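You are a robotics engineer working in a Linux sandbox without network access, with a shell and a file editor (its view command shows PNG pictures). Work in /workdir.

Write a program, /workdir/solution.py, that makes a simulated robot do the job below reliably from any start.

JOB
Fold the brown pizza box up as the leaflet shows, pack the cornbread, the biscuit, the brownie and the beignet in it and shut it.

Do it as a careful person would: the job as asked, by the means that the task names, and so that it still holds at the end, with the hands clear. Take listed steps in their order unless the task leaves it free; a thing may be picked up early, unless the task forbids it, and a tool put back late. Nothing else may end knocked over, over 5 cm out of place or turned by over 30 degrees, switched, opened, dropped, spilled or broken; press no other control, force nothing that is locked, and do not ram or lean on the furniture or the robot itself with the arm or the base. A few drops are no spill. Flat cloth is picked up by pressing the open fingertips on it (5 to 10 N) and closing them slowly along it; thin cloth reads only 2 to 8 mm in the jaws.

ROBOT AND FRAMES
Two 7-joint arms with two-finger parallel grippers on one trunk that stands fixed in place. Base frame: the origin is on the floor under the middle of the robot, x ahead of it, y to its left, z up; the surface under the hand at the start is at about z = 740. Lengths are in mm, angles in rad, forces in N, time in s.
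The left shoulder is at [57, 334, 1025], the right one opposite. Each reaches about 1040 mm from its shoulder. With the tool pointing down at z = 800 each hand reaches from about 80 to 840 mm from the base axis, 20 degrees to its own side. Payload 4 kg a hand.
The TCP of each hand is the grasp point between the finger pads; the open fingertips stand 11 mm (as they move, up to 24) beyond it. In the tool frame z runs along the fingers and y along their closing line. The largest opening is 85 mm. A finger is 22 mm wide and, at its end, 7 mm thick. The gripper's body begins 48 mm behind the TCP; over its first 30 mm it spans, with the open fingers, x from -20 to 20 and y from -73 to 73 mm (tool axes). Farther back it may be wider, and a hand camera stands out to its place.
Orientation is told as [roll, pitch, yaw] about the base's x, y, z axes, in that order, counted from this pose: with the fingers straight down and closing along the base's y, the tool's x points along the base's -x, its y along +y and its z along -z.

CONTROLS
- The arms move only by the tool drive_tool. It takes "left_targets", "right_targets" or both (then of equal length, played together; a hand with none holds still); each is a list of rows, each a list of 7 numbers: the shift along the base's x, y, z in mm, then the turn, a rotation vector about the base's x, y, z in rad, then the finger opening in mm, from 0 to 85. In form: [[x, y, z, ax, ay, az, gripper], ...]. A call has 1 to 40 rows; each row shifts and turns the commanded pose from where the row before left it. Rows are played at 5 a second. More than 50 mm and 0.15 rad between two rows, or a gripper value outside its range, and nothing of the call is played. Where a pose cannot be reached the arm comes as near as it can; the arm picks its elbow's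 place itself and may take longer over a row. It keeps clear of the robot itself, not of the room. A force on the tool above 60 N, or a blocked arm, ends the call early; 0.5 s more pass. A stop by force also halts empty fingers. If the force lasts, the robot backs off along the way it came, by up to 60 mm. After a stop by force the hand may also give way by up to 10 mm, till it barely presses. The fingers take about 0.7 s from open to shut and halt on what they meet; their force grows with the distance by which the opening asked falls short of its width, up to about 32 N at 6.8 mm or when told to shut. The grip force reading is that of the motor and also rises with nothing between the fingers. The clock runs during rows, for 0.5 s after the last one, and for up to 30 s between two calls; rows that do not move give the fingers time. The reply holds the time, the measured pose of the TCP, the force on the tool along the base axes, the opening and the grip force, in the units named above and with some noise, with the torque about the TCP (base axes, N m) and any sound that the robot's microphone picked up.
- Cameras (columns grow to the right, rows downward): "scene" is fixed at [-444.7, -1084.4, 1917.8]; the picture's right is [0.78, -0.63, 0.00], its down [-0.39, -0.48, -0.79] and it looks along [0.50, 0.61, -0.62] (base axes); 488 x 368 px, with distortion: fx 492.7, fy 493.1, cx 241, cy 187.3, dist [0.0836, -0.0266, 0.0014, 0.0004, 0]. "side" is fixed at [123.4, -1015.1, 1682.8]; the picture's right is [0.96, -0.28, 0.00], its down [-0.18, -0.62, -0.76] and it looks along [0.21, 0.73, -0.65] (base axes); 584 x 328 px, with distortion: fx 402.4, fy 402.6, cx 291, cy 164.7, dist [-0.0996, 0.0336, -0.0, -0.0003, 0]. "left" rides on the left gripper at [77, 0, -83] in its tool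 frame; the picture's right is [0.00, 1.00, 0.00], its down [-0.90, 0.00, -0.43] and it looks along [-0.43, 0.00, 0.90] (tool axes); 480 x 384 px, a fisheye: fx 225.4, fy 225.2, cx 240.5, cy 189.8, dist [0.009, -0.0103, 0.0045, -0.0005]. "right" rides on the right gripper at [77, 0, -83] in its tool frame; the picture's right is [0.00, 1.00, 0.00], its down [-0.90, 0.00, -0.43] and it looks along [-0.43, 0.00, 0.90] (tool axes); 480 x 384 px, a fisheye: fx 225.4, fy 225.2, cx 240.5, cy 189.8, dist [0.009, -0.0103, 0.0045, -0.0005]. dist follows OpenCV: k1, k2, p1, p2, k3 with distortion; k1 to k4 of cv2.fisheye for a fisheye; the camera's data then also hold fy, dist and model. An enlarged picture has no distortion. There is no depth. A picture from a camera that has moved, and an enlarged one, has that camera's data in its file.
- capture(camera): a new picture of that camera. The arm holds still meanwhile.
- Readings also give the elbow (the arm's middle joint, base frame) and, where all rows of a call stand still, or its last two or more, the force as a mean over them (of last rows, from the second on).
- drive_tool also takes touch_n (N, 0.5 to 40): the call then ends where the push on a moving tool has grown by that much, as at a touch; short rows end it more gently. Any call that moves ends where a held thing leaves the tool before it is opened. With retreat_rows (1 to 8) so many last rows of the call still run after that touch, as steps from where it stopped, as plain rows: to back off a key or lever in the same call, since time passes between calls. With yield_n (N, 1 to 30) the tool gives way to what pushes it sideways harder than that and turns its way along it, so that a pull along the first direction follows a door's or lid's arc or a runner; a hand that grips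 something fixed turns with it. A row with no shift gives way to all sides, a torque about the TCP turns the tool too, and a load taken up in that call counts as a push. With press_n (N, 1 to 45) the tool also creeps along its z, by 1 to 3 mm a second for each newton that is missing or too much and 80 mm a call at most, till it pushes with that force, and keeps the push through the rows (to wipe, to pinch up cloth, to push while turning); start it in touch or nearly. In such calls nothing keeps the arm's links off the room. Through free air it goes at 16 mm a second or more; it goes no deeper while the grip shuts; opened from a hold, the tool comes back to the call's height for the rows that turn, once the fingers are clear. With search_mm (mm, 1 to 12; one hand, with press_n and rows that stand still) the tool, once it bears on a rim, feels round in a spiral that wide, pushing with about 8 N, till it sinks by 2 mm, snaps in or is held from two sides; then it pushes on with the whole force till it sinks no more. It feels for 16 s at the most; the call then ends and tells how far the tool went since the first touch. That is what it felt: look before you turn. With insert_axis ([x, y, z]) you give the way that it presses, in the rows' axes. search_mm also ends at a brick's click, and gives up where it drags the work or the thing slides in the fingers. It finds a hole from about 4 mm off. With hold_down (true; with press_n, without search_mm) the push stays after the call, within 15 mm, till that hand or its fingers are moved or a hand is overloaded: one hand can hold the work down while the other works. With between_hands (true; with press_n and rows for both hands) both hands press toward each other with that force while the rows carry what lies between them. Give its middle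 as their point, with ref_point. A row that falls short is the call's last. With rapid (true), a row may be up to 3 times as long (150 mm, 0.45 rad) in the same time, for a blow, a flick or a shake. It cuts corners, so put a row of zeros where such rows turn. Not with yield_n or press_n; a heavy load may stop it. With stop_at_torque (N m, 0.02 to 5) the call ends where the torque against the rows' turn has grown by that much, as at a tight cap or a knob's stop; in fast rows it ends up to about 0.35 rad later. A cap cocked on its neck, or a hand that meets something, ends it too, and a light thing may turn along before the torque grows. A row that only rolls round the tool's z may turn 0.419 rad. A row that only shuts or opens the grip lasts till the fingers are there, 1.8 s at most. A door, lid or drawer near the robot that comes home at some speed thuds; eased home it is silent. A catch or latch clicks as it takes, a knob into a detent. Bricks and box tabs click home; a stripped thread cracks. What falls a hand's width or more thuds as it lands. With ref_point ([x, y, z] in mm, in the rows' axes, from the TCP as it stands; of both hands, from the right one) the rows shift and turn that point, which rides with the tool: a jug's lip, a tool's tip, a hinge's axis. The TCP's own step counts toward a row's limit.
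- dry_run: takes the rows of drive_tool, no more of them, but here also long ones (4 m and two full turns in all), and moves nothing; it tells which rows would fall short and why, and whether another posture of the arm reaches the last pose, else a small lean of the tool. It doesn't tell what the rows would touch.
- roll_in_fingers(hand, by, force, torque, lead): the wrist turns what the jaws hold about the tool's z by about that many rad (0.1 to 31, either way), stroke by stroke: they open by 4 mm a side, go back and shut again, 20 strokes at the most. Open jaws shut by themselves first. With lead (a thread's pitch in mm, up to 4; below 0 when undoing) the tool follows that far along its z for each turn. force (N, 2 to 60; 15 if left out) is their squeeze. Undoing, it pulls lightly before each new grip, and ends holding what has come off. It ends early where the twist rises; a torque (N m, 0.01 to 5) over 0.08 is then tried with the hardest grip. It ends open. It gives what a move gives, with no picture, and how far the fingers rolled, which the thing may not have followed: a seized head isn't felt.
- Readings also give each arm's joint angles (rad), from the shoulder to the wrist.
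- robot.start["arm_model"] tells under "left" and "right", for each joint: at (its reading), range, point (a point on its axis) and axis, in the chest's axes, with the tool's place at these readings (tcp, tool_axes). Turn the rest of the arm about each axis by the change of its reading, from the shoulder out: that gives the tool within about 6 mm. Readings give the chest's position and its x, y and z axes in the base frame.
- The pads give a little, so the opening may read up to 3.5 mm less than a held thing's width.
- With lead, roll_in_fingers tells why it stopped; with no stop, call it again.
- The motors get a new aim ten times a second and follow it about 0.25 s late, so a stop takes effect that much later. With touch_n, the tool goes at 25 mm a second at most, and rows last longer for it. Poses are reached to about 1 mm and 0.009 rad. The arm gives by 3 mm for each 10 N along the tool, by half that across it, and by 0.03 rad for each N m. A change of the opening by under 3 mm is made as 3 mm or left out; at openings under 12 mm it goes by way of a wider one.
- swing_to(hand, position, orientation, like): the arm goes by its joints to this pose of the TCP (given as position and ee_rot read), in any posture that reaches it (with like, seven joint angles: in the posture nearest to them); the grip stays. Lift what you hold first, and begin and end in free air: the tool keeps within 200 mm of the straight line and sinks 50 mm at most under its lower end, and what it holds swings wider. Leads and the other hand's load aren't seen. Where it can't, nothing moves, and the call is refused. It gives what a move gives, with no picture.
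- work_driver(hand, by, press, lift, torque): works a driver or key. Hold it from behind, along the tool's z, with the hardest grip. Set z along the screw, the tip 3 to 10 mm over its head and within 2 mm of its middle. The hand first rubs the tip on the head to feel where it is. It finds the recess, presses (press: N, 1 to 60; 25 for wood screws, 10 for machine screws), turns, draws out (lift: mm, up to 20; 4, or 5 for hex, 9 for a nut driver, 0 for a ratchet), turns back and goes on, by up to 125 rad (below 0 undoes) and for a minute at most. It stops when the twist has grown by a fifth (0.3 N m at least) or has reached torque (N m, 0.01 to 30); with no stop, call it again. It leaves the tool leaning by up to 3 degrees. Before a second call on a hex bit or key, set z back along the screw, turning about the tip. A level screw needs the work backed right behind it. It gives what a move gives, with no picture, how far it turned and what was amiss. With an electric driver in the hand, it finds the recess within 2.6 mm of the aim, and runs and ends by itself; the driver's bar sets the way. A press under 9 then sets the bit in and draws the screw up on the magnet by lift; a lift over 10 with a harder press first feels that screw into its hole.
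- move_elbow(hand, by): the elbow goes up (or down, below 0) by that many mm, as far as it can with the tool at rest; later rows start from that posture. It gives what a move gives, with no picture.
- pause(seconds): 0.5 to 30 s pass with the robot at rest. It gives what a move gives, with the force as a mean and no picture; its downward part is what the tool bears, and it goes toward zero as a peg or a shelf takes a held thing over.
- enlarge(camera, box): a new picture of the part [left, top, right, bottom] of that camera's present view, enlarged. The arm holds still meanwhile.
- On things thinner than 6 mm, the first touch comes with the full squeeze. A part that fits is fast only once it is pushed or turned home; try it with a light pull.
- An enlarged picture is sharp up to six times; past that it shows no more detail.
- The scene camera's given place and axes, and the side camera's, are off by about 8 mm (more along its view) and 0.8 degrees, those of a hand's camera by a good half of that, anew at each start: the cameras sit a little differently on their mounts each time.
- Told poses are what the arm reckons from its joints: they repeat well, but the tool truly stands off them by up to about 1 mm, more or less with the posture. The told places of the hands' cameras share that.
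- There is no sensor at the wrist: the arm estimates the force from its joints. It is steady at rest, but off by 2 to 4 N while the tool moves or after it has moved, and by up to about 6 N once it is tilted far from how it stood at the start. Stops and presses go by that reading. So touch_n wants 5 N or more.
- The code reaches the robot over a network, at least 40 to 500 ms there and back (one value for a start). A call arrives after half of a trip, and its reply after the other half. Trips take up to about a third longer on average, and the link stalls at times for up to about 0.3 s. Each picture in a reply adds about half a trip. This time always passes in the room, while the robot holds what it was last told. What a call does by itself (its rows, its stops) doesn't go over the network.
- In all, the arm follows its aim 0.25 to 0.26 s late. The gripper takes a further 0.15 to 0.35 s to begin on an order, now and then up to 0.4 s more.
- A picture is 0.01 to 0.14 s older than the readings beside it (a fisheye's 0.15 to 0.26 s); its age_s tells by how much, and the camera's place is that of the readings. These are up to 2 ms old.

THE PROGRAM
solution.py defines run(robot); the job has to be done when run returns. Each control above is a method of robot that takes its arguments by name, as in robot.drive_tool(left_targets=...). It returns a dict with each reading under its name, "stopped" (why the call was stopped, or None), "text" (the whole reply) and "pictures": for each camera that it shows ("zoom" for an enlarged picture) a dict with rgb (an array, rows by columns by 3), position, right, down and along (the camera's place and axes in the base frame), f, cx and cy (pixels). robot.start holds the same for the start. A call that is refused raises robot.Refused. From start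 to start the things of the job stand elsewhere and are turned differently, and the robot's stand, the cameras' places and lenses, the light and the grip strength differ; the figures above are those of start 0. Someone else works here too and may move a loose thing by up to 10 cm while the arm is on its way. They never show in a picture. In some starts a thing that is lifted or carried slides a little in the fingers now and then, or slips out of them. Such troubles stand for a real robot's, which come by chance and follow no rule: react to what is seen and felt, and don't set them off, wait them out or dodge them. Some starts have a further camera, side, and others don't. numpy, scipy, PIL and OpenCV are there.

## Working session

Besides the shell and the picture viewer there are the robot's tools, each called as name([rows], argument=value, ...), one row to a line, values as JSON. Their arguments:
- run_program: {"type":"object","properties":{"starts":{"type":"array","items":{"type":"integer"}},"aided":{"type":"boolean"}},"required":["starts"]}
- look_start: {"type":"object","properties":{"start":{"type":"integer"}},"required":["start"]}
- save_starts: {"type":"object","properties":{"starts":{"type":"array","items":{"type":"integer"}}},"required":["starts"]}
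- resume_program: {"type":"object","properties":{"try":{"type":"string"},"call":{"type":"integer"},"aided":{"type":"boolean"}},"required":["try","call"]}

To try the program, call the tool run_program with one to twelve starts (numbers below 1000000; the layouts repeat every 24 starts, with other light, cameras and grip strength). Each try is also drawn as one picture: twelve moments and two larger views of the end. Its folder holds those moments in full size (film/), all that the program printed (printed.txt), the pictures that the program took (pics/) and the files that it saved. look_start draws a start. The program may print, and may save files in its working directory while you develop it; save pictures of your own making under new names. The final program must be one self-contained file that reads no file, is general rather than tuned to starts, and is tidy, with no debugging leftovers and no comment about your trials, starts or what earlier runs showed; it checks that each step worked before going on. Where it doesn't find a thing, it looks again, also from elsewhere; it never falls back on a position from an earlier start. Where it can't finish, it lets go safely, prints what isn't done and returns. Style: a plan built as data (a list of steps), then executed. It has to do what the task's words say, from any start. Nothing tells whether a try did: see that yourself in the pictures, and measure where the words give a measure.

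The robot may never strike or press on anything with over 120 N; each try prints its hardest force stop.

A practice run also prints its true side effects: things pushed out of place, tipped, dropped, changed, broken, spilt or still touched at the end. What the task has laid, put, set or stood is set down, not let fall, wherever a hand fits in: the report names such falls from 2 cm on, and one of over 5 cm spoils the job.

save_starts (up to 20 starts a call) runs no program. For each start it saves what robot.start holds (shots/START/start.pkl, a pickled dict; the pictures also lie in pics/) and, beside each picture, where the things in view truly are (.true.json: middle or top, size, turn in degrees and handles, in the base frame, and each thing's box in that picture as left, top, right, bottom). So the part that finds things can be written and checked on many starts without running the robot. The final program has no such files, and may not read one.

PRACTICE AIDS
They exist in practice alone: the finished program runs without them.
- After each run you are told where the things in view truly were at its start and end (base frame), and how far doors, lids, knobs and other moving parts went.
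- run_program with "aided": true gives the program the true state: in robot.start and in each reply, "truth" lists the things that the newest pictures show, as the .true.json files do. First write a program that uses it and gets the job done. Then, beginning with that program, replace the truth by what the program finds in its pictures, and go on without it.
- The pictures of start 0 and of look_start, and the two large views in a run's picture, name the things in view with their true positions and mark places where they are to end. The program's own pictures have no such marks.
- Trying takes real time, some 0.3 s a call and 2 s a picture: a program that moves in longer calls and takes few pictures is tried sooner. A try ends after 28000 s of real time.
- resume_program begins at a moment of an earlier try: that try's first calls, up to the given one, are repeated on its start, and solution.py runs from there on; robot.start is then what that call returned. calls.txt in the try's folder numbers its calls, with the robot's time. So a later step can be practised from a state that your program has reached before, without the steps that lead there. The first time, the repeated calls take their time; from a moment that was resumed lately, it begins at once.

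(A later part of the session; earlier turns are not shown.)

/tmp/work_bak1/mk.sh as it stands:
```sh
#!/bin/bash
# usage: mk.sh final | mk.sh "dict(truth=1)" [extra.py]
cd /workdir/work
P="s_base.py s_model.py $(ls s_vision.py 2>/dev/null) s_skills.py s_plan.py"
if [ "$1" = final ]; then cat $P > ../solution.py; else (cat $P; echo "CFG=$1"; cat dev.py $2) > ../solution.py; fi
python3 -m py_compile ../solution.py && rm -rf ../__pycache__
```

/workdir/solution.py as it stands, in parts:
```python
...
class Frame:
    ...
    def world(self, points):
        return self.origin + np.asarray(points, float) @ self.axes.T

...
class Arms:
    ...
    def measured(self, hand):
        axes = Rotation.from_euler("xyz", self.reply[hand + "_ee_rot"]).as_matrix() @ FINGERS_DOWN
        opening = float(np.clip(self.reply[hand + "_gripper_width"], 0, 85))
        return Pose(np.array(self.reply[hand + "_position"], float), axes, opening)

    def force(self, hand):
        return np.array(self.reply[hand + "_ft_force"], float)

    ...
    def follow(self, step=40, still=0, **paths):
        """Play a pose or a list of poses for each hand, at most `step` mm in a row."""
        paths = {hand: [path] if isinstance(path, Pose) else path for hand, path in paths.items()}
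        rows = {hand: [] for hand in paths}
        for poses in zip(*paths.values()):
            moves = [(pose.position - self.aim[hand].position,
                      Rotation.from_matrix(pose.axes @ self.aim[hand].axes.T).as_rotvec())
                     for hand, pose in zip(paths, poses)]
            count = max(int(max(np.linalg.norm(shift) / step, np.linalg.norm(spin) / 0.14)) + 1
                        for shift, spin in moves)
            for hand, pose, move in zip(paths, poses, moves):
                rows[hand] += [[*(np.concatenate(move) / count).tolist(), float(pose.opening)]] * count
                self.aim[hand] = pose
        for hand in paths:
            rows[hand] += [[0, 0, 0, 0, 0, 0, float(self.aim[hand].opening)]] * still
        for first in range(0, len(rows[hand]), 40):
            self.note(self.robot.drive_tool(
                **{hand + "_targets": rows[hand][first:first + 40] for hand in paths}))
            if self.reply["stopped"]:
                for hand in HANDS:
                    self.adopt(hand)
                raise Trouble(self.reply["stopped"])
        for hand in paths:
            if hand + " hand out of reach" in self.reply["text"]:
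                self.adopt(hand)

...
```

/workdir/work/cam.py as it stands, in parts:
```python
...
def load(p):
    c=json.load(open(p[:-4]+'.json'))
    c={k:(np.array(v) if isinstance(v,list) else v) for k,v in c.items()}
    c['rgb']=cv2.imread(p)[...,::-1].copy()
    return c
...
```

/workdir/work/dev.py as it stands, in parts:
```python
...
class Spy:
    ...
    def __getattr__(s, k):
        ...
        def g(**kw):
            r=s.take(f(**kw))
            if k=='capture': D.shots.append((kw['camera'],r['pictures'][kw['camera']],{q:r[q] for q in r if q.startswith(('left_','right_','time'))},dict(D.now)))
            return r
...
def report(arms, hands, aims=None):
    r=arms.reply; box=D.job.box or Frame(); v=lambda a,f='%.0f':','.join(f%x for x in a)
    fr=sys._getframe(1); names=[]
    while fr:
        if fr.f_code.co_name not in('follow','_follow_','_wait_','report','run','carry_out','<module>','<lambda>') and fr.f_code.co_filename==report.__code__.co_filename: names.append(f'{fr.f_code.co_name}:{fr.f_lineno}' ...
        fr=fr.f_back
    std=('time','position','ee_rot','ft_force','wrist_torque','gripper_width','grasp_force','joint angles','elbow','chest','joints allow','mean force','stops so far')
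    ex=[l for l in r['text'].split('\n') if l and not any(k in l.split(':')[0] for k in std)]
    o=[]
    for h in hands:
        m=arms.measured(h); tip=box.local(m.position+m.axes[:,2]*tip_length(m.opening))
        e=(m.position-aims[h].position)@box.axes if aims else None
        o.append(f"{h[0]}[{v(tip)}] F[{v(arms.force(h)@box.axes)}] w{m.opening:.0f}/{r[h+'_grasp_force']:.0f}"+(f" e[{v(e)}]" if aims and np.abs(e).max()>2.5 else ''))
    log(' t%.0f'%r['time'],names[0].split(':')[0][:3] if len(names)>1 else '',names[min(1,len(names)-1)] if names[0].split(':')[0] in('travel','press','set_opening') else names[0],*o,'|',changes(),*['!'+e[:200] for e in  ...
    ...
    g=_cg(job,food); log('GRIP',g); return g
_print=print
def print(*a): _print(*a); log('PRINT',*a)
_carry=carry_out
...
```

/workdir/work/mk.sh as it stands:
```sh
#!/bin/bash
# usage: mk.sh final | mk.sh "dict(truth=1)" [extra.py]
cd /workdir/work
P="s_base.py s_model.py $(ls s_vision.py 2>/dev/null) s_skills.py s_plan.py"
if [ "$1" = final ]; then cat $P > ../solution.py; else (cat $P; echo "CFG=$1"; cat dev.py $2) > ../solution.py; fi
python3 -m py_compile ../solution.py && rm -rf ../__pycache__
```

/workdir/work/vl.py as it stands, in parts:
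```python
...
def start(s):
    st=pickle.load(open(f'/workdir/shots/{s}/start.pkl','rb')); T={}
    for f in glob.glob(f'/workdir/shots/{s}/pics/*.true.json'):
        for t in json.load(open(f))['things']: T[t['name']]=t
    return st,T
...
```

run_program(starts=[32,33,35,40], aided=true)

```text
start 32: the program crashed; ended at 0 s after 0 calls; force stops 0; side effects: none; picture: runs/025_start32/film.png
truly, at the start (base frame, mm): brown pizza box middle [495.0, -123.0, 741.0], turned 171.0 degrees; cornbread middle [338.0, 275.0, 764.0], turned -94.0 degrees; brown pizza box inside top [494.0, -124.0, 743.0], turned 171.0 degrees; biscuit middle [326.0, 191.0, 765.0], turned -98.0 degrees; brownie middle [422.0, 263.0, 762.0], turned -101.0 degrees; beignet middle [410.0, 179.0, 764.0], turned -91.0 degrees; box leaflet middle [589.0, 335.0, 873.0], turned -90.0 degrees; blue serving board middle [374.0, 227.0, 745.0], turned -98.0 degrees; brown pizza box right side middle [382.0, -104.0, 741.0], turned to -0.0 degrees (shut 90.0, open 0.0); brown pizza box back wall middle [475.0, -240.0, 741.0], turned to -0.0 degrees (shut 90.0, open 0.0); brown pizza box right back ear middle [363.0, -220.0, 741.0], turned to 0.0 degrees (shut 90.0, open 0.0); brown pizza box front wall middle [514.0, -5.0, 741.0], turned to -0.0 degrees (shut 90.0, open 0.0); brown pizza box right front ear middle [402.0, 12.0, 741.0], turned to -0.0 degrees (shut 90.0, open 0.0); brown pizza box inner wall middle [524.0, 55.0, 741.0], turned to -0.0 degrees (shut 90.0, open 0.0); brown pizza box left side middle [607.0, -142.0, 741.0], turned to -0.0 degrees (shut 90.0, open 0.0); brown pizza box wall top middle [519.0, 25.0, 741.0], turned to -0.0 degrees (shut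 90.0, open 0.0)
truly, at the end (base frame, mm): brown pizza box middle [495.0, -123.0, 741.0], turned 171.0 degrees; cornbread middle [338.0, 275.0, 764.0], turned -94.0 degrees; brown pizza box inside top [494.0, -124.0, 743.0], turned 171.0 degrees; biscuit middle [326.0, 191.0, 765.0], turned -98.0 degrees; brownie middle [422.0, 263.0, 762.0], turned -101.0 degrees; beignet middle [410.0, 179.0, 764.0], turned -91.0 degrees; box leaflet middle [589.0, 335.0, 873.0], turned -90.0 degrees; blue serving board middle [374.0, 227.0, 745.0], turned -98.0 degrees; brown pizza box right side middle [382.0, -104.0, 741.0], turned to -0.0 degrees (shut 90.0, open 0.0); brown pizza box back wall middle [475.0, -240.0, 741.0], turned to -0.0 degrees (shut 90.0, open 0.0); brown pizza box right back ear middle [363.0, -220.0, 741.0], turned to 0.0 degrees (shut 90.0, open 0.0); brown pizza box front wall middle [514.0, -5.0, 741.0], turned to -0.0 degrees (shut 90.0, open 0.0); brown pizza box right front ear middle [402.0, 12.0, 741.0], turned to -0.0 degrees (shut 90.0, open 0.0); brown pizza box inner wall middle [524.0, 55.0, 741.0], turned to -0.0 degrees (shut 90.0, open 0.0); brown pizza box left side middle [607.0, -142.0, 741.0], turned to -0.0 degrees (shut 90.0, open 0.0); brown pizza box wall top middle [519.0, 25.0, 741.0], turned to -0.0 degrees (shut 90.0, open 0.0)
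truly, parts that move: brown pizza box right side turns from 90 (shut) to 0 (open) degrees: -0 at the start, -0 to -0 on the way, -0 at the end; brown pizza box back wall turns from 90 (shut) to 0 (open) degrees: -0 at the start, -0 to -0 on the way, -0 at the end; brown pizza box right back ear turns from 90 (shut) to 0 (open) degrees: 0 at the start, 0 to 0 on the way, 0 at the end; brown pizza box front wall turns from 90 (shut) to 0 (open) degrees: -0 at the start, -0 to -0 on the way, -0 at the end; brown pizza box right front ear turns from 90 (shut) to 0 (open) degrees: -0 at the start, -0 to -0 on the way, -0 at the end; brown pizza box inner wall turns from 90 (shut) to 0 (open) degrees: -0 at the start, -0 to -0 on the way, -0 at the end; brown pizza box left side turns from 90 (shut) to 0 (open) degrees: -0 at the start, -0 to -0 on the way, -0 at the end; brown pizza box wall top turns from 90 (shut) to 0 (open) degrees: -0 at the start, -0 to -0 on the way, -0 at the end
Traceback (most recent call last):
  File "solution.py", line 1287, in run
    try: _run(Spy(robot))
         ~~~~^^^^^^^^^^^^
  File "solution.py", line 1166, in run
    if not carry_out(job, step, robot.Refused):
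           ~~~~~~~~~^^^^^^^^^^^^^^^^^^^^^^^^^^
  File "solution.py", line 1269, in carry_out
    D.step=step.title; log('=====',D.titles.index(step.title),step.title,'t%.1f'%job.arms.reply['time'],'real %.0f'%(_time.time()-D.t0))
                       ~~~^^^^^^^^^^^^^^^^^^^^^^^^^^^^^^^^^^^^^^^^^^^^^^^^^^^^^^^^^^^^^^^^^^^^^^^^^^^^^^^^^^^^^^^^^^^^^^^^^^^^^^^^^^^^^^
  File "solution.py", line 1177, in log
    def log(*a): print(*a, file=LOG, flush=True)
                 ~~~~~^^^^^^^^^^^^^^^^^^^^^^^^^^
TypeError: print() got an unexpected keyword argument 'file'

During handling of the above exception, another exception occurred:

Traceback (most recent call last):
  File "solution.py", line 1288, in run
    except Exception: log(traceback.format_exc()); _print(traceback.format_exc()[-300:])
                      ~~~^^^^^^^^^^^^^^^^^^^^^^^^
  File "solution.py", line 1177, in log
    def log(*a): print(*a, file=LOG, flush=True)
                 ~~~~~^^^^^^^^^^^^^^^^^^^^^^^^^^
TypeError: print() got an unexpected keyword argument 'file'

start 33: the program crashed; ended at 0 s after 0 calls; force stops 0; side effects: none; picture: runs/025_start33/film.png
truly, at the start (base frame, mm): brown pizza box middle [463.0, -234.0, 741.0], turned 155.0 degrees; cornbread middle [398.0, 188.0, 764.0], turned -89.0 degrees; brown pizza box inside top [462.0, -235.0, 743.0], turned 155.0 degrees; biscuit middle [394.0, 104.0, 765.0], turned -93.0 degrees; brownie middle [483.0, 184.0, 762.0], turned -96.0 degrees; beignet middle [479.0, 99.0, 764.0], turned -86.0 degrees; box leaflet middle [639.0, 285.0, 873.0], turned -90.0 degrees; blue serving board middle [438.0, 144.0, 745.0], turned -93.0 degrees; brown pizza box right side middle [360.0, -185.0, 741.0], turned to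 -0.0 degrees (shut 90.0, open 0.0); brown pizza box inner wall middle [540.0, -71.0, 741.0], turned to -0.0 degrees (shut 90.0, open 0.0); brown pizza box right front ear middle [410.0, -79.0, 741.0], turned to -0.0 degrees (shut 90.0, open 0.0); brown pizza box front wall middle [514.0, -126.0, 741.0], turned to -0.0 degrees (shut 90.0, open 0.0); brown pizza box wall top middle [527.0, -98.0, 741.0], turned to -0.0 degrees (shut 90.0, open 0.0); brown pizza box right back ear middle [310.0, -291.0, 741.0], turned to 0.0 degrees (shut 90.0, open 0.0); brown pizza box back wall middle [412.0, -342.0, 741.0], turned to -0.0 degrees (shut 90.0, open 0.0); brown pizza box left side middle [566.0, -283.0, 741.0], turned to -0.0 degrees (shut 90.0, open 0.0)
truly, at the end (base frame, mm): brown pizza box middle [463.0, -234.0, 741.0], turned 155.0 degrees; cornbread middle [398.0, 188.0, 764.0], turned -89.0 degrees; brown pizza box inside top [462.0, -235.0, 743.0], turned 155.0 degrees; biscuit middle [394.0, 104.0, 765.0], turned -93.0 degrees; brownie middle [483.0, 184.0, 762.0], turned -96.0 degrees; beignet middle [479.0, 99.0, 764.0], turned -86.0 degrees; box leaflet middle [639.0, 285.0, 873.0], turned -90.0 degrees; blue serving board middle [438.0, 144.0, 745.0], turned -93.0 degrees; brown pizza box right side middle [360.0, -185.0, 741.0], turned to -0.0 degrees (shut 90.0, open 0.0); brown pizza box inner wall middle [540.0, -71.0, 741.0], turned to -0.0 degrees (shut 90.0, open 0.0); brown pizza box right front ear middle [410.0, -79.0, 741.0], turned to -0.0 degrees (shut 90.0, open 0.0); brown pizza box front wall middle [514.0, -126.0, 741.0], turned to -0.0 degrees (shut 90.0, open 0.0); brown pizza box wall top middle [527.0, -98.0, 741.0], turned to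 -0.0 degrees (shut 90.0, open 0.0); brown pizza box right back ear middle [310.0, -291.0, 741.0], turned to 0.0 degrees (shut 90.0, open 0.0); brown pizza box back wall middle [412.0, -342.0, 741.0], turned to -0.0 degrees (shut 90.0, open 0.0); brown pizza box left side middle [566.0, -283.0, 741.0], turned to -0.0 degrees (shut 90.0, open 0.0)
truly, parts that move: brown pizza box right side turns from 90 (shut) to 0 (open) degrees: -0 at the start, -0 to -0 on the way, -0 at the end; brown pizza box inner wall turns from 90 (shut) to 0 (open) degrees: -0 at the start, -0 to -0 on the way, -0 at the end; brown pizza box right front ear turns from 90 (shut) to 0 (open) degrees: -0 at the start, -0 to -0 on the way, -0 at the end; brown pizza box front wall turns from 90 (shut) to 0 (open) degrees: -0 at the start, -0 to -0 on the way, -0 at the end; brown pizza box wall top turns from 90 (shut) to 0 (open) degrees: -0 at the start, -0 to -0 on the way, -0 at the end; brown pizza box right back ear turns from 90 (shut) to 0 (open) degrees: 0 at the start, 0 to 0 on the way, 0 at the end; brown pizza box back wall turns from 90 (shut) to 0 (open) degrees: -0 at the start, -0 to -0 on the way, -0 at the end; brown pizza box left side turns from 90 (shut) to 0 (open) degrees: -0 at the start, -0 to -0 on the way, -0 at the end
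Traceback (most recent call last):
  File "solution.py", line 1287, in run
    try: _run(Spy(robot))
         ~~~~^^^^^^^^^^^^
  File "solution.py", line 1166, in run
    if not carry_out(job, step, robot.Refused):
           ~~~~~~~~~^^^^^^^^^^^^^^^^^^^^^^^^^^
  File "solution.py", line 1269, in carry_out
    D.step=step.title; log('=====',D.titles.index(step.title),step.title,'t%.1f'%job.arms.reply['time'],'real %.0f'%(_time.time()-D.t0))
                       ~~~^^^^^^^^^^^^^^^^^^^^^^^^^^^^^^^^^^^^^^^^^^^^^^^^^^^^^^^^^^^^^^^^^^^^^^^^^^^^^^^^^^^^^^^^^^^^^^^^^^^^^^^^^^^^^^
  File "solution.py", line 1177, in log
    def log(*a): print(*a, file=LOG, flush=True)
                 ~~~~~^^^^^^^^^^^^^^^^^^^^^^^^^^
TypeError: print() got an unexpected keyword argument 'file'

During handling of the above exception, another exception occurred:

Traceback (most recent call last):
  File "solution.py", line 1288, in run
    except Exception: log(traceback.format_exc()); _print(traceback.format_exc()[-300:])
                      ~~~^^^^^^^^^^^^^^^^^^^^^^^^
  File "solution.py", line 1177, in log
    def log(*a): print(*a, file=LOG, flush=True)
                 ~~~~~^^^^^^^^^^^^^^^^^^^^^^^^^^
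TypeError: print() got an unexpected keyword argument 'file'

start 35: the program crashed; ended at 0 s after 0 calls; force stops 0; side effects: none; picture: runs/025_start35/film.png
truly, at the start (base frame, mm): brown pizza box middle [538.0, -241.0, 741.0], turned -166.0 degrees; cornbread middle [512.0, 128.0, 764.0], turned 93.0 degrees; brown pizza box inside top [538.0, -242.0, 743.0], turned -166.0 degrees; biscuit middle [513.0, 213.0, 765.0], turned 89.0 degrees; brownie middle [427.0, 130.0, 762.0], turned 86.0 degrees; beignet middle [428.0, 215.0, 764.0], turned 96.0 degrees; box leaflet middle [677.0, 169.0, 873.0], turned -87.0 degrees; blue serving board middle [470.0, 171.0, 745.0], turned 89.0 degrees; brown pizza box front wall middle [510.0, -125.0, 741.0], turned to -0.0 degrees (shut 90.0, open 0.0); brown pizza box right side middle [427.0, -268.0, 741.0], turned to -0.0 degrees (shut 90.0, open 0.0); brown pizza box wall top middle [502.0, -95.0, 741.0], turned to -0.0 degrees (shut 90.0, open 0.0); brown pizza box right front ear middle [399.0, -154.0, 741.0], turned to -0.0 degrees (shut 90.0, open 0.0); brown pizza box inner wall middle [495.0, -65.0, 741.0], turned to -0.0 degrees (shut 90.0, open 0.0); brown pizza box left side middle [649.0, -214.0, 741.0], turned to -0.0 degrees (shut 90.0, open 0.0); brown pizza box left front ear middle [621.0, -100.0, 741.0], turned to -0.0 degrees (shut 90.0, open 0.0); brown pizza box back wall middle [566.0, -357.0, 741.0], turned to -0.0 degrees (shut 90.0, open 0.0)
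truly, at the end (base frame, mm): brown pizza box middle [538.0, -241.0, 741.0], turned -166.0 degrees; cornbread middle [512.0, 128.0, 764.0], turned 93.0 degrees; brown pizza box inside top [538.0, -242.0, 743.0], turned -166.0 degrees; biscuit middle [513.0, 213.0, 765.0], turned 89.0 degrees; brownie middle [427.0, 130.0, 762.0], turned 86.0 degrees; beignet middle [428.0, 215.0, 764.0], turned 96.0 degrees; box leaflet middle [677.0, 169.0, 873.0], turned -87.0 degrees; blue serving board middle [470.0, 171.0, 745.0], turned 89.0 degrees; brown pizza box front wall middle [510.0, -125.0, 741.0], turned to -0.0 degrees (shut 90.0, open 0.0); brown pizza box right side middle [427.0, -268.0, 741.0], turned to -0.0 degrees (shut 90.0, open 0.0); brown pizza box wall top middle [502.0, -95.0, 741.0], turned to -0.0 degrees (shut 90.0, open 0.0); brown pizza box right front ear middle [399.0, -154.0, 741.0], turned to -0.0 degrees (shut 90.0, open 0.0); brown pizza box inner wall middle [495.0, -65.0, 741.0], turned to -0.0 degrees (shut 90.0, open 0.0); brown pizza box left side middle [649.0, -214.0, 741.0], turned to -0.0 degrees (shut 90.0, open 0.0); brown pizza box left front ear middle [621.0, -100.0, 741.0], turned to -0.0 degrees (shut 90.0, open 0.0); brown pizza box back wall middle [566.0, -357.0, 741.0], turned to -0.0 degrees (shut 90.0, open 0.0)
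truly, parts that move: brown pizza box front wall turns from 90 (shut) to 0 (open) degrees: -0 at the start, -0 to -0 on the way, -0 at the end; brown pizza box right side turns from 90 (shut) to 0 (open) degrees: -0 at the start, -0 to -0 on the way, -0 at the end; brown pizza box wall top turns from 90 (shut) to 0 (open) degrees: -0 at the start, -0 to -0 on the way, -0 at the end; brown pizza box right front ear turns from 90 (shut) to 0 (open) degrees: -0 at the start, -0 to -0 on the way, -0 at the end; brown pizza box inner wall turns from 90 (shut) to 0 (open) degrees: -0 at the start, -0 to -0 on the way, -0 at the end; brown pizza box left side turns from 90 (shut) to 0 (open) degrees: -0 at the start, -0 to -0 on the way, -0 at the end; brown pizza box left front ear turns from 90 (shut) to 0 (open) degrees: -0 at the start, -0 to -0 on the way, -0 at the end; brown pizza box back wall turns from 90 (shut) to 0 (open) degrees: -0 at the start, -0 to -0 on the way, -0 at the end
Traceback (most recent call last):
  File "solution.py", line 1287, in run
    try: _run(Spy(robot))
         ~~~~^^^^^^^^^^^^
  File "solution.py", line 1166, in run
    if not carry_out(job, step, robot.Refused):
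           ~~~~~~~~~^^^^^^^^^^^^^^^^^^^^^^^^^^
  File "solution.py", line 1269, in carry_out
    D.step=step.title; log('=====',D.titles.index(step.title),step.title,'t%.1f'%job.arms.reply['time'],'real %.0f'%(_time.time()-D.t0))
                       ~~~^^^^^^^^^^^^^^^^^^^^^^^^^^^^^^^^^^^^^^^^^^^^^^^^^^^^^^^^^^^^^^^^^^^^^^^^^^^^^^^^^^^^^^^^^^^^^^^^^^^^^^^^^^^^^^
  File "solution.py", line 1177, in log
    def log(*a): print(*a, file=LOG, flush=True)
                 ~~~~~^^^^^^^^^^^^^^^^^^^^^^^^^^
TypeError: print() got an unexpected keyword argument 'file'

During handling of the above exception, another exception occurred:

Traceback (most recent call last):
  File "solution.py", line 1288, in run
    except Exception: log(traceback.format_exc()); _print(traceback.format_exc()[-300:])
                      ~~~^^^^^^^^^^^^^^^^^^^^^^^^
  File "solution.py", line 1177, in log
    def log(*a): print(*a, file=LOG, flush=True)
                 ~~~~~^^^^^^^^^^^^^^^^^^^^^^^^^^
TypeError: print() got an unexpected keyword argument 'file'

start 40: the program crashed; ended at 0 s after 0 calls; force stops 0; side effects: none; picture: runs/025_start40/film.png
truly, at the start (base frame, mm): brown pizza box middle [403.0, -256.0, 741.0], turned 174.0 degrees; cornbread middle [378.0, 295.0, 764.0], turned -175.0 degrees; brown pizza box inside top [403.0, -257.0, 743.0], turned 174.0 degrees; biscuit middle [293.0, 294.0, 765.0], turned -179.0 degrees; brownie middle [379.0, 210.0, 762.0], turned 178.0 degrees; beignet middle [294.0, 209.0, 764.0], turned -172.0 degrees; box leaflet middle [539.0, 235.0, 873.0], turned -90.0 degrees; brown pizza box left front ear middle [530.0, -152.0, 741.0], turned to -0.0 degrees (shut 90.0, open 0.0); brown pizza box inner wall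 middle [423.0, -76.0, 741.0], turned to -0.0 degrees (shut 90.0, open 0.0); brown pizza box wall top middle [420.0, -106.0, 741.0], turned to -0.0 degrees (shut 90.0, open 0.0); brown pizza box front wall middle [417.0, -137.0, 741.0], turned to -0.0 degrees (shut 90.0, open 0.0); brown pizza box left side middle [516.0, -268.0, 741.0], turned to -0.0 degrees (shut 90.0, open 0.0); blue serving board middle [336.0, 252.0, 745.0], turned -179.0 degrees; brown pizza box right front ear middle [303.0, -126.0, 741.0], turned to -0.0 degrees (shut 90.0, open 0.0); brown pizza box right side middle [290.0, -243.0, 741.0], turned to -0.0 degrees (shut 90.0, open 0.0); brown pizza box left back ear middle [503.0, -385.0, 741.0], turned to 0.0 degrees (shut 90.0, open 0.0)
truly, at the end (base frame, mm): brown pizza box middle [403.0, -256.0, 741.0], turned 174.0 degrees; cornbread middle [378.0, 295.0, 764.0], turned -175.0 degrees; brown pizza box inside top [403.0, -257.0, 743.0], turned 174.0 degrees; biscuit middle [293.0, 294.0, 765.0], turned -179.0 degrees; brownie middle [379.0, 210.0, 762.0], turned 178.0 degrees; beignet middle [294.0, 209.0, 764.0], turned -172.0 degrees; box leaflet middle [539.0, 235.0, 873.0], turned -90.0 degrees; brown pizza box left front ear middle [530.0, -152.0, 741.0], turned to -0.0 degrees (shut 90.0, open 0.0); brown pizza box inner wall middle [423.0, -76.0, 741.0], turned to -0.0 degrees (shut 90.0, open 0.0); brown pizza box wall top middle [420.0, -106.0, 741.0], turned to -0.0 degrees (shut 90.0, open 0.0); brown pizza box front wall middle [417.0, -137.0, 741.0], turned to -0.0 degrees (shut 90.0, open 0.0); brown pizza box left side middle [516.0, -268.0, 741.0], turned to -0.0 degrees (shut 90.0, open 0.0); blue serving board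 middle [336.0, 252.0, 745.0], turned -179.0 degrees; brown pizza box right front ear middle [303.0, -126.0, 741.0], turned to -0.0 degrees (shut 90.0, open 0.0); brown pizza box right side middle [290.0, -243.0, 741.0], turned to -0.0 degrees (shut 90.0, open 0.0); brown pizza box left back ear middle [503.0, -385.0, 741.0], turned to 0.0 degrees (shut 90.0, open 0.0)
truly, parts that move: brown pizza box left front ear turns from 90 (shut) to 0 (open) degrees: -0 at the start, -0 to -0 on the way, -0 at the end; brown pizza box inner wall turns from 90 (shut) to 0 (open) degrees: -0 at the start, -0 to -0 on the way, -0 at the end; brown pizza box wall top turns from 90 (shut) to 0 (open) degrees: -0 at the start, -0 to -0 on the way, -0 at the end; brown pizza box front wall turns from 90 (shut) to 0 (open) degrees: -0 at the start, -0 to -0 on the way, -0 at the end; brown pizza box left side turns from 90 (shut) to 0 (open) degrees: -0 at the start, -0 to -0 on the way, -0 at the end; brown pizza box right front ear turns from 90 (shut) to 0 (open) degrees: -0 at the start, -0 to -0 on the way, -0 at the end; brown pizza box right side turns from 90 (shut) to 0 (open) degrees: -0 at the start, -0 to -0 on the way, -0 at the end; brown pizza box left back ear turns from 90 (shut) to 0 (open) degrees: 0 at the start, 0 to 0 on the way, 0 at the end
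Traceback (most recent call last):
  File "solution.py", line 1287, in run
    try: _run(Spy(robot))
         ~~~~^^^^^^^^^^^^
  File "solution.py", line 1166, in run
    if not carry_out(job, step, robot.Refused):
           ~~~~~~~~~^^^^^^^^^^^^^^^^^^^^^^^^^^
  File "solution.py", line 1269, in carry_out
    D.step=step.title; log('=====',D.titles.index(step.title),step.title,'t%.1f'%job.arms.reply['time'],'real %.0f'%(_time.time()-D.t0))
                       ~~~^^^^^^^^^^^^^^^^^^^^^^^^^^^^^^^^^^^^^^^^^^^^^^^^^^^^^^^^^^^^^^^^^^^^^^^^^^^^^^^^^^^^^^^^^^^^^^^^^^^^^^^^^^^^^^
  File "solution.py", line 1177, in log
    def log(*a): print(*a, file=LOG, flush=True)
                 ~~~~~^^^^^^^^^^^^^^^^^^^^^^^^^^
TypeError: print() got an unexpected keyword argument 'file'

During handling of the above exception, another exception occurred:

Traceback (most recent call last):
  File "solution.py", line 1288, in run
    except Exception: log(traceback.format_exc()); _print(traceback.format_exc()[-300:])
                      ~~~^^^^^^^^^^^^^^^^^^^^^^^^
  File "solution.py", line 1177, in log
    def log(*a): print(*a, file=LOG, flush=True)
                 ~~~~~^^^^^^^^^^^^^^^^^^^^^^^^^^
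TypeError: print() got an unexpected keyword argument 'file'
```

```bash
cd /workdir/work; sed -i "s/^def log(\*a): print(\*a, file=LOG, flush=True)/_print=print\ndef log(*a): _print(*a, file=LOG, flush=True)/" dev.py; python3 - <<'E'
d=open('dev.py').read(); d=d.replace("_print=print\ndef print","def print"); open('dev.py','w').write(d)
E
cat > smoke.py <<'E'
# runs solution.py against a kinematic mock with stubbed vision: catches python errors only
import pickle,os,sys,numpy as np
from scipy.spatial.transform import Rotation as R
os.makedirs('/tmp/smoke',exist_ok=True); os.chdir('/tmp/smoke')
G={'__name__':'sol'}; exec(compile(open('/workdir/solution.py').read(),'solution.py','exec'),G)
class Robot:
    class Refused(Exception): pass
    def __init__(s):
        s.start=pickle.load(open('/workdir/shots/9/start.pkl','rb')); s.r={k:v for k,v in s.start.items() if k!='pictures'}; s.n=0
    def drive_tool(s,**kw):
        s.n+=1
        for h in('left','right'):
            rows=kw.get(h+'_targets',[]); assert len(rows)<=40
            for row in rows:
                assert np.linalg.norm(row[:3])<=50 and np.linalg.norm(row[3:6])<=.15 and 0<=row[6]<=85,row
                s.r[h+'_position']=np.add(s.r[h+'_position'],row[:3]); s.r[h+'_ee_rot']=(R.from_rotvec(row[3:6])*R.from_euler('xyz',s.r[h+'_ee_rot'])).as_euler('xyz'); s.r[h+'_gripper_width']=row[6]; s.r[h+'_grasp_force']=3
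            s.r[h+'_ft_force']=[0,0,max(0,770-s.r[h+'_position'][2])*2]
        s.r['time']+=1; return dict(s.r,stopped=None,text='heard: click, click')
    def pause(s,seconds): return dict(s.r,stopped=None,text='')
    def capture(s,camera): return dict(pictures=s.start['pictures'],text='')
def spot(view,name,box,edge):
    k=G['FOODS'][name]; i=list(G['FOODS']).index(name); inbox=view.hand=='left' and G['_last'][0]
    f=G['Food'](name,*(box.world((*k.spot,0))[:2] if inbox else (400+85*(i//2),180-85*(i%2)))); f.rest=3.0 if inbox else 10.0; return f
G['_last']=[False]; _w=G['watch']; _s=G['seek']
def w(job,*a,**k): G['_last'][0]=True; return _w(job,*a,**k)
def sk(job,*a,**k): G['_last'][0]=False; return _s(job,*a,**k)
G.update(find_blank=lambda v:G['Box'](463,-234,-25),calibrate=lambda *a:None,map_table=lambda *a:(300,59),track_box=lambda *a,**k:None,spot_food=spot,watch=w,seek=sk)
r=Robot(); G['run'](r); print(r.n,'calls')
E
./mk.sh "dict()" && python3 smoke.py
```

```text
The box is folded, packed and shut.
246 calls
```

run_program(starts=[32,33,35,40], aided=true)

```text
start 32: the program ran to its end; ended at 677 s after 377 calls; force stops 0; side effects: none; picture: runs/026_start32/film.png
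truly, at the start (base frame, mm): brown pizza box middle [495.0, -123.0, 741.0], turned 171.0 degrees; cornbread middle [338.0, 275.0, 764.0], turned -94.0 degrees; brown pizza box inside top [494.0, -124.0, 743.0], turned 171.0 degrees; biscuit middle [326.0, 191.0, 765.0], turned -98.0 degrees; brownie middle [422.0, 263.0, 762.0], turned -101.0 degrees; beignet middle [410.0, 179.0, 764.0], turned -91.0 degrees; box leaflet middle [589.0, 335.0, 873.0], turned -90.0 degrees; blue serving board middle [374.0, 227.0, 745.0], turned -98.0 degrees; brown pizza box right side middle [382.0, -104.0, 741.0], turned to -0.0 degrees (shut 90.0, open 0.0); brown pizza box back wall middle [475.0, -240.0, 741.0], turned to -0.0 degrees (shut 90.0, open 0.0); brown pizza box right back ear middle [363.0, -220.0, 741.0], turned to 0.0 degrees (shut 90.0, open 0.0); brown pizza box front wall middle [514.0, -5.0, 741.0], turned to -0.0 degrees (shut 90.0, open 0.0); brown pizza box right front ear middle [402.0, 12.0, 741.0], turned to -0.0 degrees (shut 90.0, open 0.0); brown pizza box inner wall middle [524.0, 55.0, 741.0], turned to -0.0 degrees (shut 90.0, open 0.0); brown pizza box left side middle [607.0, -142.0, 741.0], turned to -0.0 degrees (shut 90.0, open 0.0); brown pizza box wall top middle [519.0, 25.0, 741.0], turned to -0.0 degrees (shut 90.0, open 0.0)
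truly, at the end (base frame, mm): brown pizza box middle [421.0, -62.0, 741.0], turned 179.0 degrees; cornbread middle [457.0, -101.0, 757.0], turned -91.0 degrees; brown pizza box inside top [421.0, -64.0, 743.0], turned 179.0 degrees; biscuit middle [385.0, -101.0, 758.0], turned -79.0 degrees; brownie middle [458.0, -26.0, 755.0], turned -91.0 degrees; beignet middle [386.0, -29.0, 757.0], turned -91.0 degrees; brown pizza box lid middle [421.0, -69.0, 794.0], turned to 94.0 degrees (shut 90.0, open 0.0); brown pizza box wall top middle [422.0, 26.0, 797.0], turned to 83.9 degrees (shut 90.0, open 0.0); brown pizza box inner wall middle [422.0, 23.0, 770.0], turned to 95.3 degrees (shut 90.0, open 0.0); brown pizza box lid flap middle [422.0, 18.0, 768.0], turned to 85.9 degrees (shut 90.0, open 0.0); brown pizza box front wall middle [422.0, 30.0, 769.0], turned to 89.5 degrees (shut 90.0, open 0.0); brown pizza box right lid wing middle [339.0, -65.0, 772.0], turned to 88.6 degrees (shut 90.0, open 0.0); brown pizza box left lid wing middle [504.0, -67.0, 772.0], turned to 88.3 degrees (shut 90.0, open 0.0); brown pizza box right side middle [335.0, -61.0, 769.0], turned to 89.6 degrees (shut 90.0, open 0.0); brown pizza box right front ear middle [365.0, 27.0, 769.0], turned to 89.6 degrees (shut 90.0, open 0.0); brown pizza box left front ear middle [480.0, 26.0, 769.0], turned to 89.6 degrees (shut 90.0, open 0.0)
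truly, parts that move: brown pizza box right side turns from 90 (shut) to 0 (open) degrees: -0 at the start, -0 to 143.6 on the way, 89.6 at the end; brown pizza box back wall turns from 90 (shut) to 0 (open) degrees: -0 at the start, -1.2 to 90.4 on the way, 87.8 at the end; brown pizza box right back ear turns from 90 (shut) to 0 (open) degrees: 0 at the start, -20.2 to 143.3 on the way, 89.5 at the end; brown pizza box front wall turns from 90 (shut) to 0 (open) degrees: -0 at the start, -0.1 to 90.6 on the way, 89.5 at the end; brown pizza box right front ear turns from 90 (shut) to 0 (open) degrees: -0 at the start, -20.2 to 140.1 on the way, 89.6 at the end; brown pizza box inner wall turns from 90 (shut) to 0 (open) degrees: -0 at the start, -0 to 122.9 on the way, 95.3 at the end; brown pizza box left side turns from 90 (shut) to 0 (open) degrees: -0 at the start, -0 to 142.1 on the way, 89.6 at the end; brown pizza box wall top turns from 90 (shut) to 0 (open) degrees: -0 at the start, -0 to 90.3 on the way, 83.9 at the end
pack the beignet: stopped in row 4 (left hand): the held thing left the tool; the commanded pose is now the measured one
The box is folded, packed and shut.

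start 33: the program ran to its end; ended at 655 s after 379 calls; force stops 0; side effects: none; picture: runs/026_start33/film.png
truly, at the start (base frame, mm): brown pizza box middle [463.0, -234.0, 741.0], turned 155.0 degrees; cornbread middle [398.0, 188.0, 764.0], turned -89.0 degrees; brown pizza box inside top [462.0, -235.0, 743.0], turned 155.0 degrees; biscuit middle [394.0, 104.0, 765.0], turned -93.0 degrees; brownie middle [483.0, 184.0, 762.0], turned -96.0 degrees; beignet middle [479.0, 99.0, 764.0], turned -86.0 degrees; box leaflet middle [639.0, 285.0, 873.0], turned -90.0 degrees; blue serving board middle [438.0, 144.0, 745.0], turned -93.0 degrees; brown pizza box right side middle [360.0, -185.0, 741.0], turned to -0.0 degrees (shut 90.0, open 0.0); brown pizza box inner wall middle [540.0, -71.0, 741.0], turned to -0.0 degrees (shut 90.0, open 0.0); brown pizza box right front ear middle [410.0, -79.0, 741.0], turned to -0.0 degrees (shut 90.0, open 0.0); brown pizza box front wall middle [514.0, -126.0, 741.0], turned to -0.0 degrees (shut 90.0, open 0.0); brown pizza box wall top middle [527.0, -98.0, 741.0], turned to -0.0 degrees (shut 90.0, open 0.0); brown pizza box right back ear middle [310.0, -291.0, 741.0], turned to 0.0 degrees (shut 90.0, open 0.0); brown pizza box back wall middle [412.0, -342.0, 741.0], turned to -0.0 degrees (shut 90.0, open 0.0); brown pizza box left side middle [566.0, -283.0, 741.0], turned to -0.0 degrees (shut 90.0, open 0.0)
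truly, at the end (base frame, mm): brown pizza box middle [473.0, -65.0, 741.0], turned 180.0 degrees; cornbread middle [509.0, -104.0, 757.0], turned -91.0 degrees; brown pizza box inside top [473.0, -67.0, 743.0], turned 180.0 degrees; biscuit middle [437.0, -105.0, 758.0], turned -64.0 degrees; brownie middle [511.0, -32.0, 755.0], turned -91.0 degrees; beignet middle [439.0, -31.0, 757.0], turned -90.0 degrees; brown pizza box lid middle [473.0, -72.0, 794.0], turned to 94.1 degrees (shut 90.0, open 0.0); brown pizza box wall top middle [473.0, 23.0, 797.0], turned to 87.4 degrees (shut 90.0, open 0.0); brown pizza box inner wall middle [473.0, 20.0, 770.0], turned to 91.8 degrees (shut 90.0, open 0.0); brown pizza box lid flap middle [473.0, 15.0, 768.0], turned to 85.7 degrees (shut 90.0, open 0.0); brown pizza box front wall middle [473.0, 27.0, 769.0], turned to 89.5 degrees (shut 90.0, open 0.0); brown pizza box left lid wing middle [555.0, -70.0, 772.0], turned to 89.2 degrees (shut 90.0, open 0.0); brown pizza box right lid wing middle [390.0, -69.0, 772.0], turned to 89.1 degrees (shut 90.0, open 0.0); brown pizza box left side middle [559.0, -66.0, 769.0], turned to 89.6 degrees (shut 90.0, open 0.0); brown pizza box right side middle [386.0, -64.0, 769.0], turned to 89.6 degrees (shut 90.0, open 0.0); brown pizza box left front ear middle [531.0, 23.0, 769.0], turned to 89.6 degrees (shut 90.0, open 0.0)
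truly, parts that move: brown pizza box right side turns from 90 (shut) to 0 (open) degrees: -0 at the start, -0 to 142.9 on the way, 89.6 at the end; brown pizza box inner wall turns from 90 (shut) to 0 (open) degrees: -0 at the start, -0 to 123.3 on the way, 91.8 at the end; brown pizza box right front ear turns from 90 (shut) to 0 (open) degrees: -0 at the start, -18.2 to 137.8 on the way, 89.6 at the end; brown pizza box front wall turns from 90 (shut) to 0 (open) degrees: -0 at the start, -0.1 to 90.8 on the way, 89.5 at the end; brown pizza box wall top turns from 90 (shut) to 0 (open) degrees: -0 at the start, -0 to 94.5 on the way, 87.4 at the end; brown pizza box right back ear turns from 90 (shut) to 0 (open) degrees: 0 at the start, -18.2 to 136.7 on the way, 89.5 at the end; brown pizza box back wall turns from 90 (shut) to 0 (open) degrees: -0 at the start, -1.1 to 90.4 on the way, 87.8 at the end; brown pizza box left side turns from 90 (shut) to 0 (open) degrees: -0 at the start, -0 to 142 on the way, 89.6 at the end
pack the beignet: stopped in row 4 (left hand): the held thing left the tool; the commanded pose is now the measured one
The box is folded, packed and shut.

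start 35: the program ran to its end; ended at 552 s after 270 calls; force stops 0; side effects: none; picture: runs/026_start35/film.png
truly, at the start (base frame, mm): brown pizza box middle [538.0, -241.0, 741.0], turned -166.0 degrees; cornbread middle [512.0, 128.0, 764.0], turned 93.0 degrees; brown pizza box inside top [538.0, -242.0, 743.0], turned -166.0 degrees; biscuit middle [513.0, 213.0, 765.0], turned 89.0 degrees; brownie middle [427.0, 130.0, 762.0], turned 86.0 degrees; beignet middle [428.0, 215.0, 764.0], turned 96.0 degrees; box leaflet middle [677.0, 169.0, 873.0], turned -87.0 degrees; blue serving board middle [470.0, 171.0, 745.0], turned 89.0 degrees; brown pizza box front wall middle [510.0, -125.0, 741.0], turned to -0.0 degrees (shut 90.0, open 0.0); brown pizza box right side middle [427.0, -268.0, 741.0], turned to -0.0 degrees (shut 90.0, open 0.0); brown pizza box wall top middle [502.0, -95.0, 741.0], turned to -0.0 degrees (shut 90.0, open 0.0); brown pizza box right front ear middle [399.0, -154.0, 741.0], turned to -0.0 degrees (shut 90.0, open 0.0); brown pizza box inner wall middle [495.0, -65.0, 741.0], turned to -0.0 degrees (shut 90.0, open 0.0); brown pizza box left side middle [649.0, -214.0, 741.0], turned to -0.0 degrees (shut 90.0, open 0.0); brown pizza box left front ear middle [621.0, -100.0, 741.0], turned to -0.0 degrees (shut 90.0, open 0.0); brown pizza box back wall middle [566.0, -357.0, 741.0], turned to -0.0 degrees (shut 90.0, open 0.0)
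truly, at the end (base frame, mm): brown pizza box middle [536.0, -279.0, 742.0], turned 178.0 degrees; cornbread middle [512.0, 128.0, 764.0], turned 93.0 degrees; brown pizza box inside top [536.0, -280.0, 743.0], turned 178.0 degrees; biscuit middle [513.0, 213.0, 765.0], turned 89.0 degrees; brownie middle [427.0, 130.0, 762.0], turned 86.0 degrees; beignet middle [428.0, 215.0, 764.0], turned 96.0 degrees; brown pizza box wall top middle [539.0, -190.0, 796.0], turned to 93.4 degrees (shut 90.0, open 0.0); brown pizza box inner wall middle [539.0, -194.0, 769.0], turned to 85.8 degrees (shut 90.0, open 0.0); brown pizza box front wall middle [539.0, -187.0, 769.0], turned to 89.5 degrees (shut 90.0, open 0.0); brown pizza box left front ear middle [596.0, -192.0, 769.0], turned to 89.6 degrees (shut 90.0, open 0.0); brown pizza box right side middle [450.0, -276.0, 769.0], turned to 89.8 degrees (shut 90.0, open 0.0); brown pizza box lid middle [530.0, -512.0, 741.0], turned to 0.0 degrees (shut 90.0, open 0.0); brown pizza box left side middle [623.0, -281.0, 769.0], turned to 89.8 degrees (shut 90.0, open 0.0); brown pizza box right back ear middle [476.0, -370.0, 769.0], turned to 81.7 degrees (shut 90.0, open 0.0); brown pizza box left back ear middle [592.0, -374.0, 769.0], turned to 78.7 degrees (shut 90.0, open 0.0); brown pizza box back wall middle [533.0, -398.0, 742.0], turned to -0.0 degrees (shut 90.0, open 0.0)
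truly, parts that move: brown pizza box front wall turns from 90 (shut) to 0 (open) degrees: -0 at the start, -0.1 to 90.7 on the way, 89.5 at the end; brown pizza box right side turns from 90 (shut) to 0 (open) degrees: -0 at the start, -0 to 141.8 on the way, 89.8 at the end; brown pizza box wall top turns from 90 (shut) to 0 (open) degrees: -0 at the start, -0 to 94.8 on the way, 93.4 at the end; brown pizza box right front ear turns from 90 (shut) to 0 (open) degrees: -0 at the start, -14.6 to 137.4 on the way, 89.6 at the end; brown pizza box inner wall turns from 90 (shut) to 0 (open) degrees: -0 at the start, -0 to 124.7 on the way, 85.8 at the end; brown pizza box left side turns from 90 (shut) to 0 (open) degrees: -0 at the start, -0 to 143.4 on the way, 89.8 at the end; brown pizza box left front ear turns from 90 (shut) to 0 (open) degrees: -0 at the start, -19.8 to 135.5 on the way, 89.6 at the end; brown pizza box back wall turns from 90 (shut) to 0 (open) degrees: -0 at the start, -1 to 0.2 on the way, -0 at the end
Not done: roll the front wall and lock it; fold the near wing; fold the far wing; fold the flap; raise the back wall; pack the cornbread; pack the biscuit; pack the brownie; pack the beignet; shut the lid

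start 40: the program ran to its end; ended at 729 s after 422 calls; force stops 1, the hardest at 60 N; side effects: none; picture: runs/026_start40/film.png
truly, at the start (base frame, mm): brown pizza box middle [403.0, -256.0, 741.0], turned 174.0 degrees; cornbread middle [378.0, 295.0, 764.0], turned -175.0 degrees; brown pizza box inside top [403.0, -257.0, 743.0], turned 174.0 degrees; biscuit middle [293.0, 294.0, 765.0], turned -179.0 degrees; brownie middle [379.0, 210.0, 762.0], turned 178.0 degrees; beignet middle [294.0, 209.0, 764.0], turned -172.0 degrees; box leaflet middle [539.0, 235.0, 873.0], turned -90.0 degrees; brown pizza box left front ear middle [530.0, -152.0, 741.0], turned to -0.0 degrees (shut 90.0, open 0.0); brown pizza box inner wall middle [423.0, -76.0, 741.0], turned to -0.0 degrees (shut 90.0, open 0.0); brown pizza box wall top middle [420.0, -106.0, 741.0], turned to -0.0 degrees (shut 90.0, open 0.0); brown pizza box front wall middle [417.0, -137.0, 741.0], turned to -0.0 degrees (shut 90.0, open 0.0); brown pizza box left side middle [516.0, -268.0, 741.0], turned to -0.0 degrees (shut 90.0, open 0.0); blue serving board middle [336.0, 252.0, 745.0], turned -179.0 degrees; brown pizza box right front ear middle [303.0, -126.0, 741.0], turned to -0.0 degrees (shut 90.0, open 0.0); brown pizza box right side middle [290.0, -243.0, 741.0], turned to -0.0 degrees (shut 90.0, open 0.0); brown pizza box left back ear middle [503.0, -385.0, 741.0], turned to 0.0 degrees (shut 90.0, open 0.0)
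truly, at the end (base frame, mm): brown pizza box middle [372.0, -97.0, 741.0], turned 180.0 degrees; cornbread middle [409.0, -135.0, 757.0], turned 180.0 degrees; brown pizza box inside top [372.0, -99.0, 743.0], turned 180.0 degrees; biscuit middle [337.0, -137.0, 758.0], turned -125.0 degrees; brownie middle [411.0, -65.0, 755.0], turned 179.0 degrees; beignet middle [338.0, -63.0, 757.0], turned -90.0 degrees; brown pizza box lid middle [372.0, -104.0, 794.0], turned to 94.1 degrees (shut 90.0, open 0.0); brown pizza box wall top middle [373.0, -9.0, 797.0], turned to 85.8 degrees (shut 90.0, open 0.0); brown pizza box inner wall middle [373.0, -13.0, 770.0], turned to 93.5 degrees (shut 90.0, open 0.0); brown pizza box lid flap middle [373.0, -17.0, 768.0], turned to 85.8 degrees (shut 90.0, open 0.0); brown pizza box front wall middle [373.0, -6.0, 769.0], turned to 89.5 degrees (shut 90.0, open 0.0); brown pizza box left lid wing middle [455.0, -102.0, 772.0], turned to 88.2 degrees (shut 90.0, open 0.0); brown pizza box right lid wing middle [290.0, -101.0, 772.0], turned to 89.7 degrees (shut 90.0, open 0.0); brown pizza box left side middle [459.0, -98.0, 769.0], turned to 89.6 degrees (shut 90.0, open 0.0); brown pizza box left front ear middle [430.0, -9.0, 769.0], turned to 89.6 degrees (shut 90.0, open 0.0); brown pizza box right front ear middle [315.0, -9.0, 769.0], turned to 89.6 degrees (shut 90.0, open 0.0)
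truly, parts that move: brown pizza box left front ear turns from 90 (shut) to 0 (open) degrees: -0 at the start, -19.1 to 139.2 on the way, 89.6 at the end; brown pizza box inner wall turns from 90 (shut) to 0 (open) degrees: -0 at the start, -0 to 121.8 on the way, 93.5 at the end; brown pizza box wall top turns from 90 (shut) to 0 (open) degrees: -0 at the start, -0 to 94.8 on the way, 85.8 at the end; brown pizza box front wall turns from 90 (shut) to 0 (open) degrees: -0 at the start, -0.1 to 90.6 on the way, 89.5 at the end; brown pizza box left side turns from 90 (shut) to 0 (open) degrees: -0 at the start, -0 to 143.2 on the way, 89.6 at the end; brown pizza box right front ear turns from 90 (shut) to 0 (open) degrees: -0 at the start, -23.8 to 138.5 on the way, 89.6 at the end; brown pizza box right side turns from 90 (shut) to 0 (open) degrees: -0 at the start, -0 to 144.9 on the way, 89.6 at the end; brown pizza box left back ear turns from 90 (shut) to 0 (open) degrees: 0 at the start, -19.1 to 138.2 on the way, 89.5 at the end
fold the back ears in: stopped in row 34 (left hand): the force on the tool passed its limit at 60 N (the readings are from after the stop); the commanded pose is now the measured one
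The box is folded, packed and shut.
```

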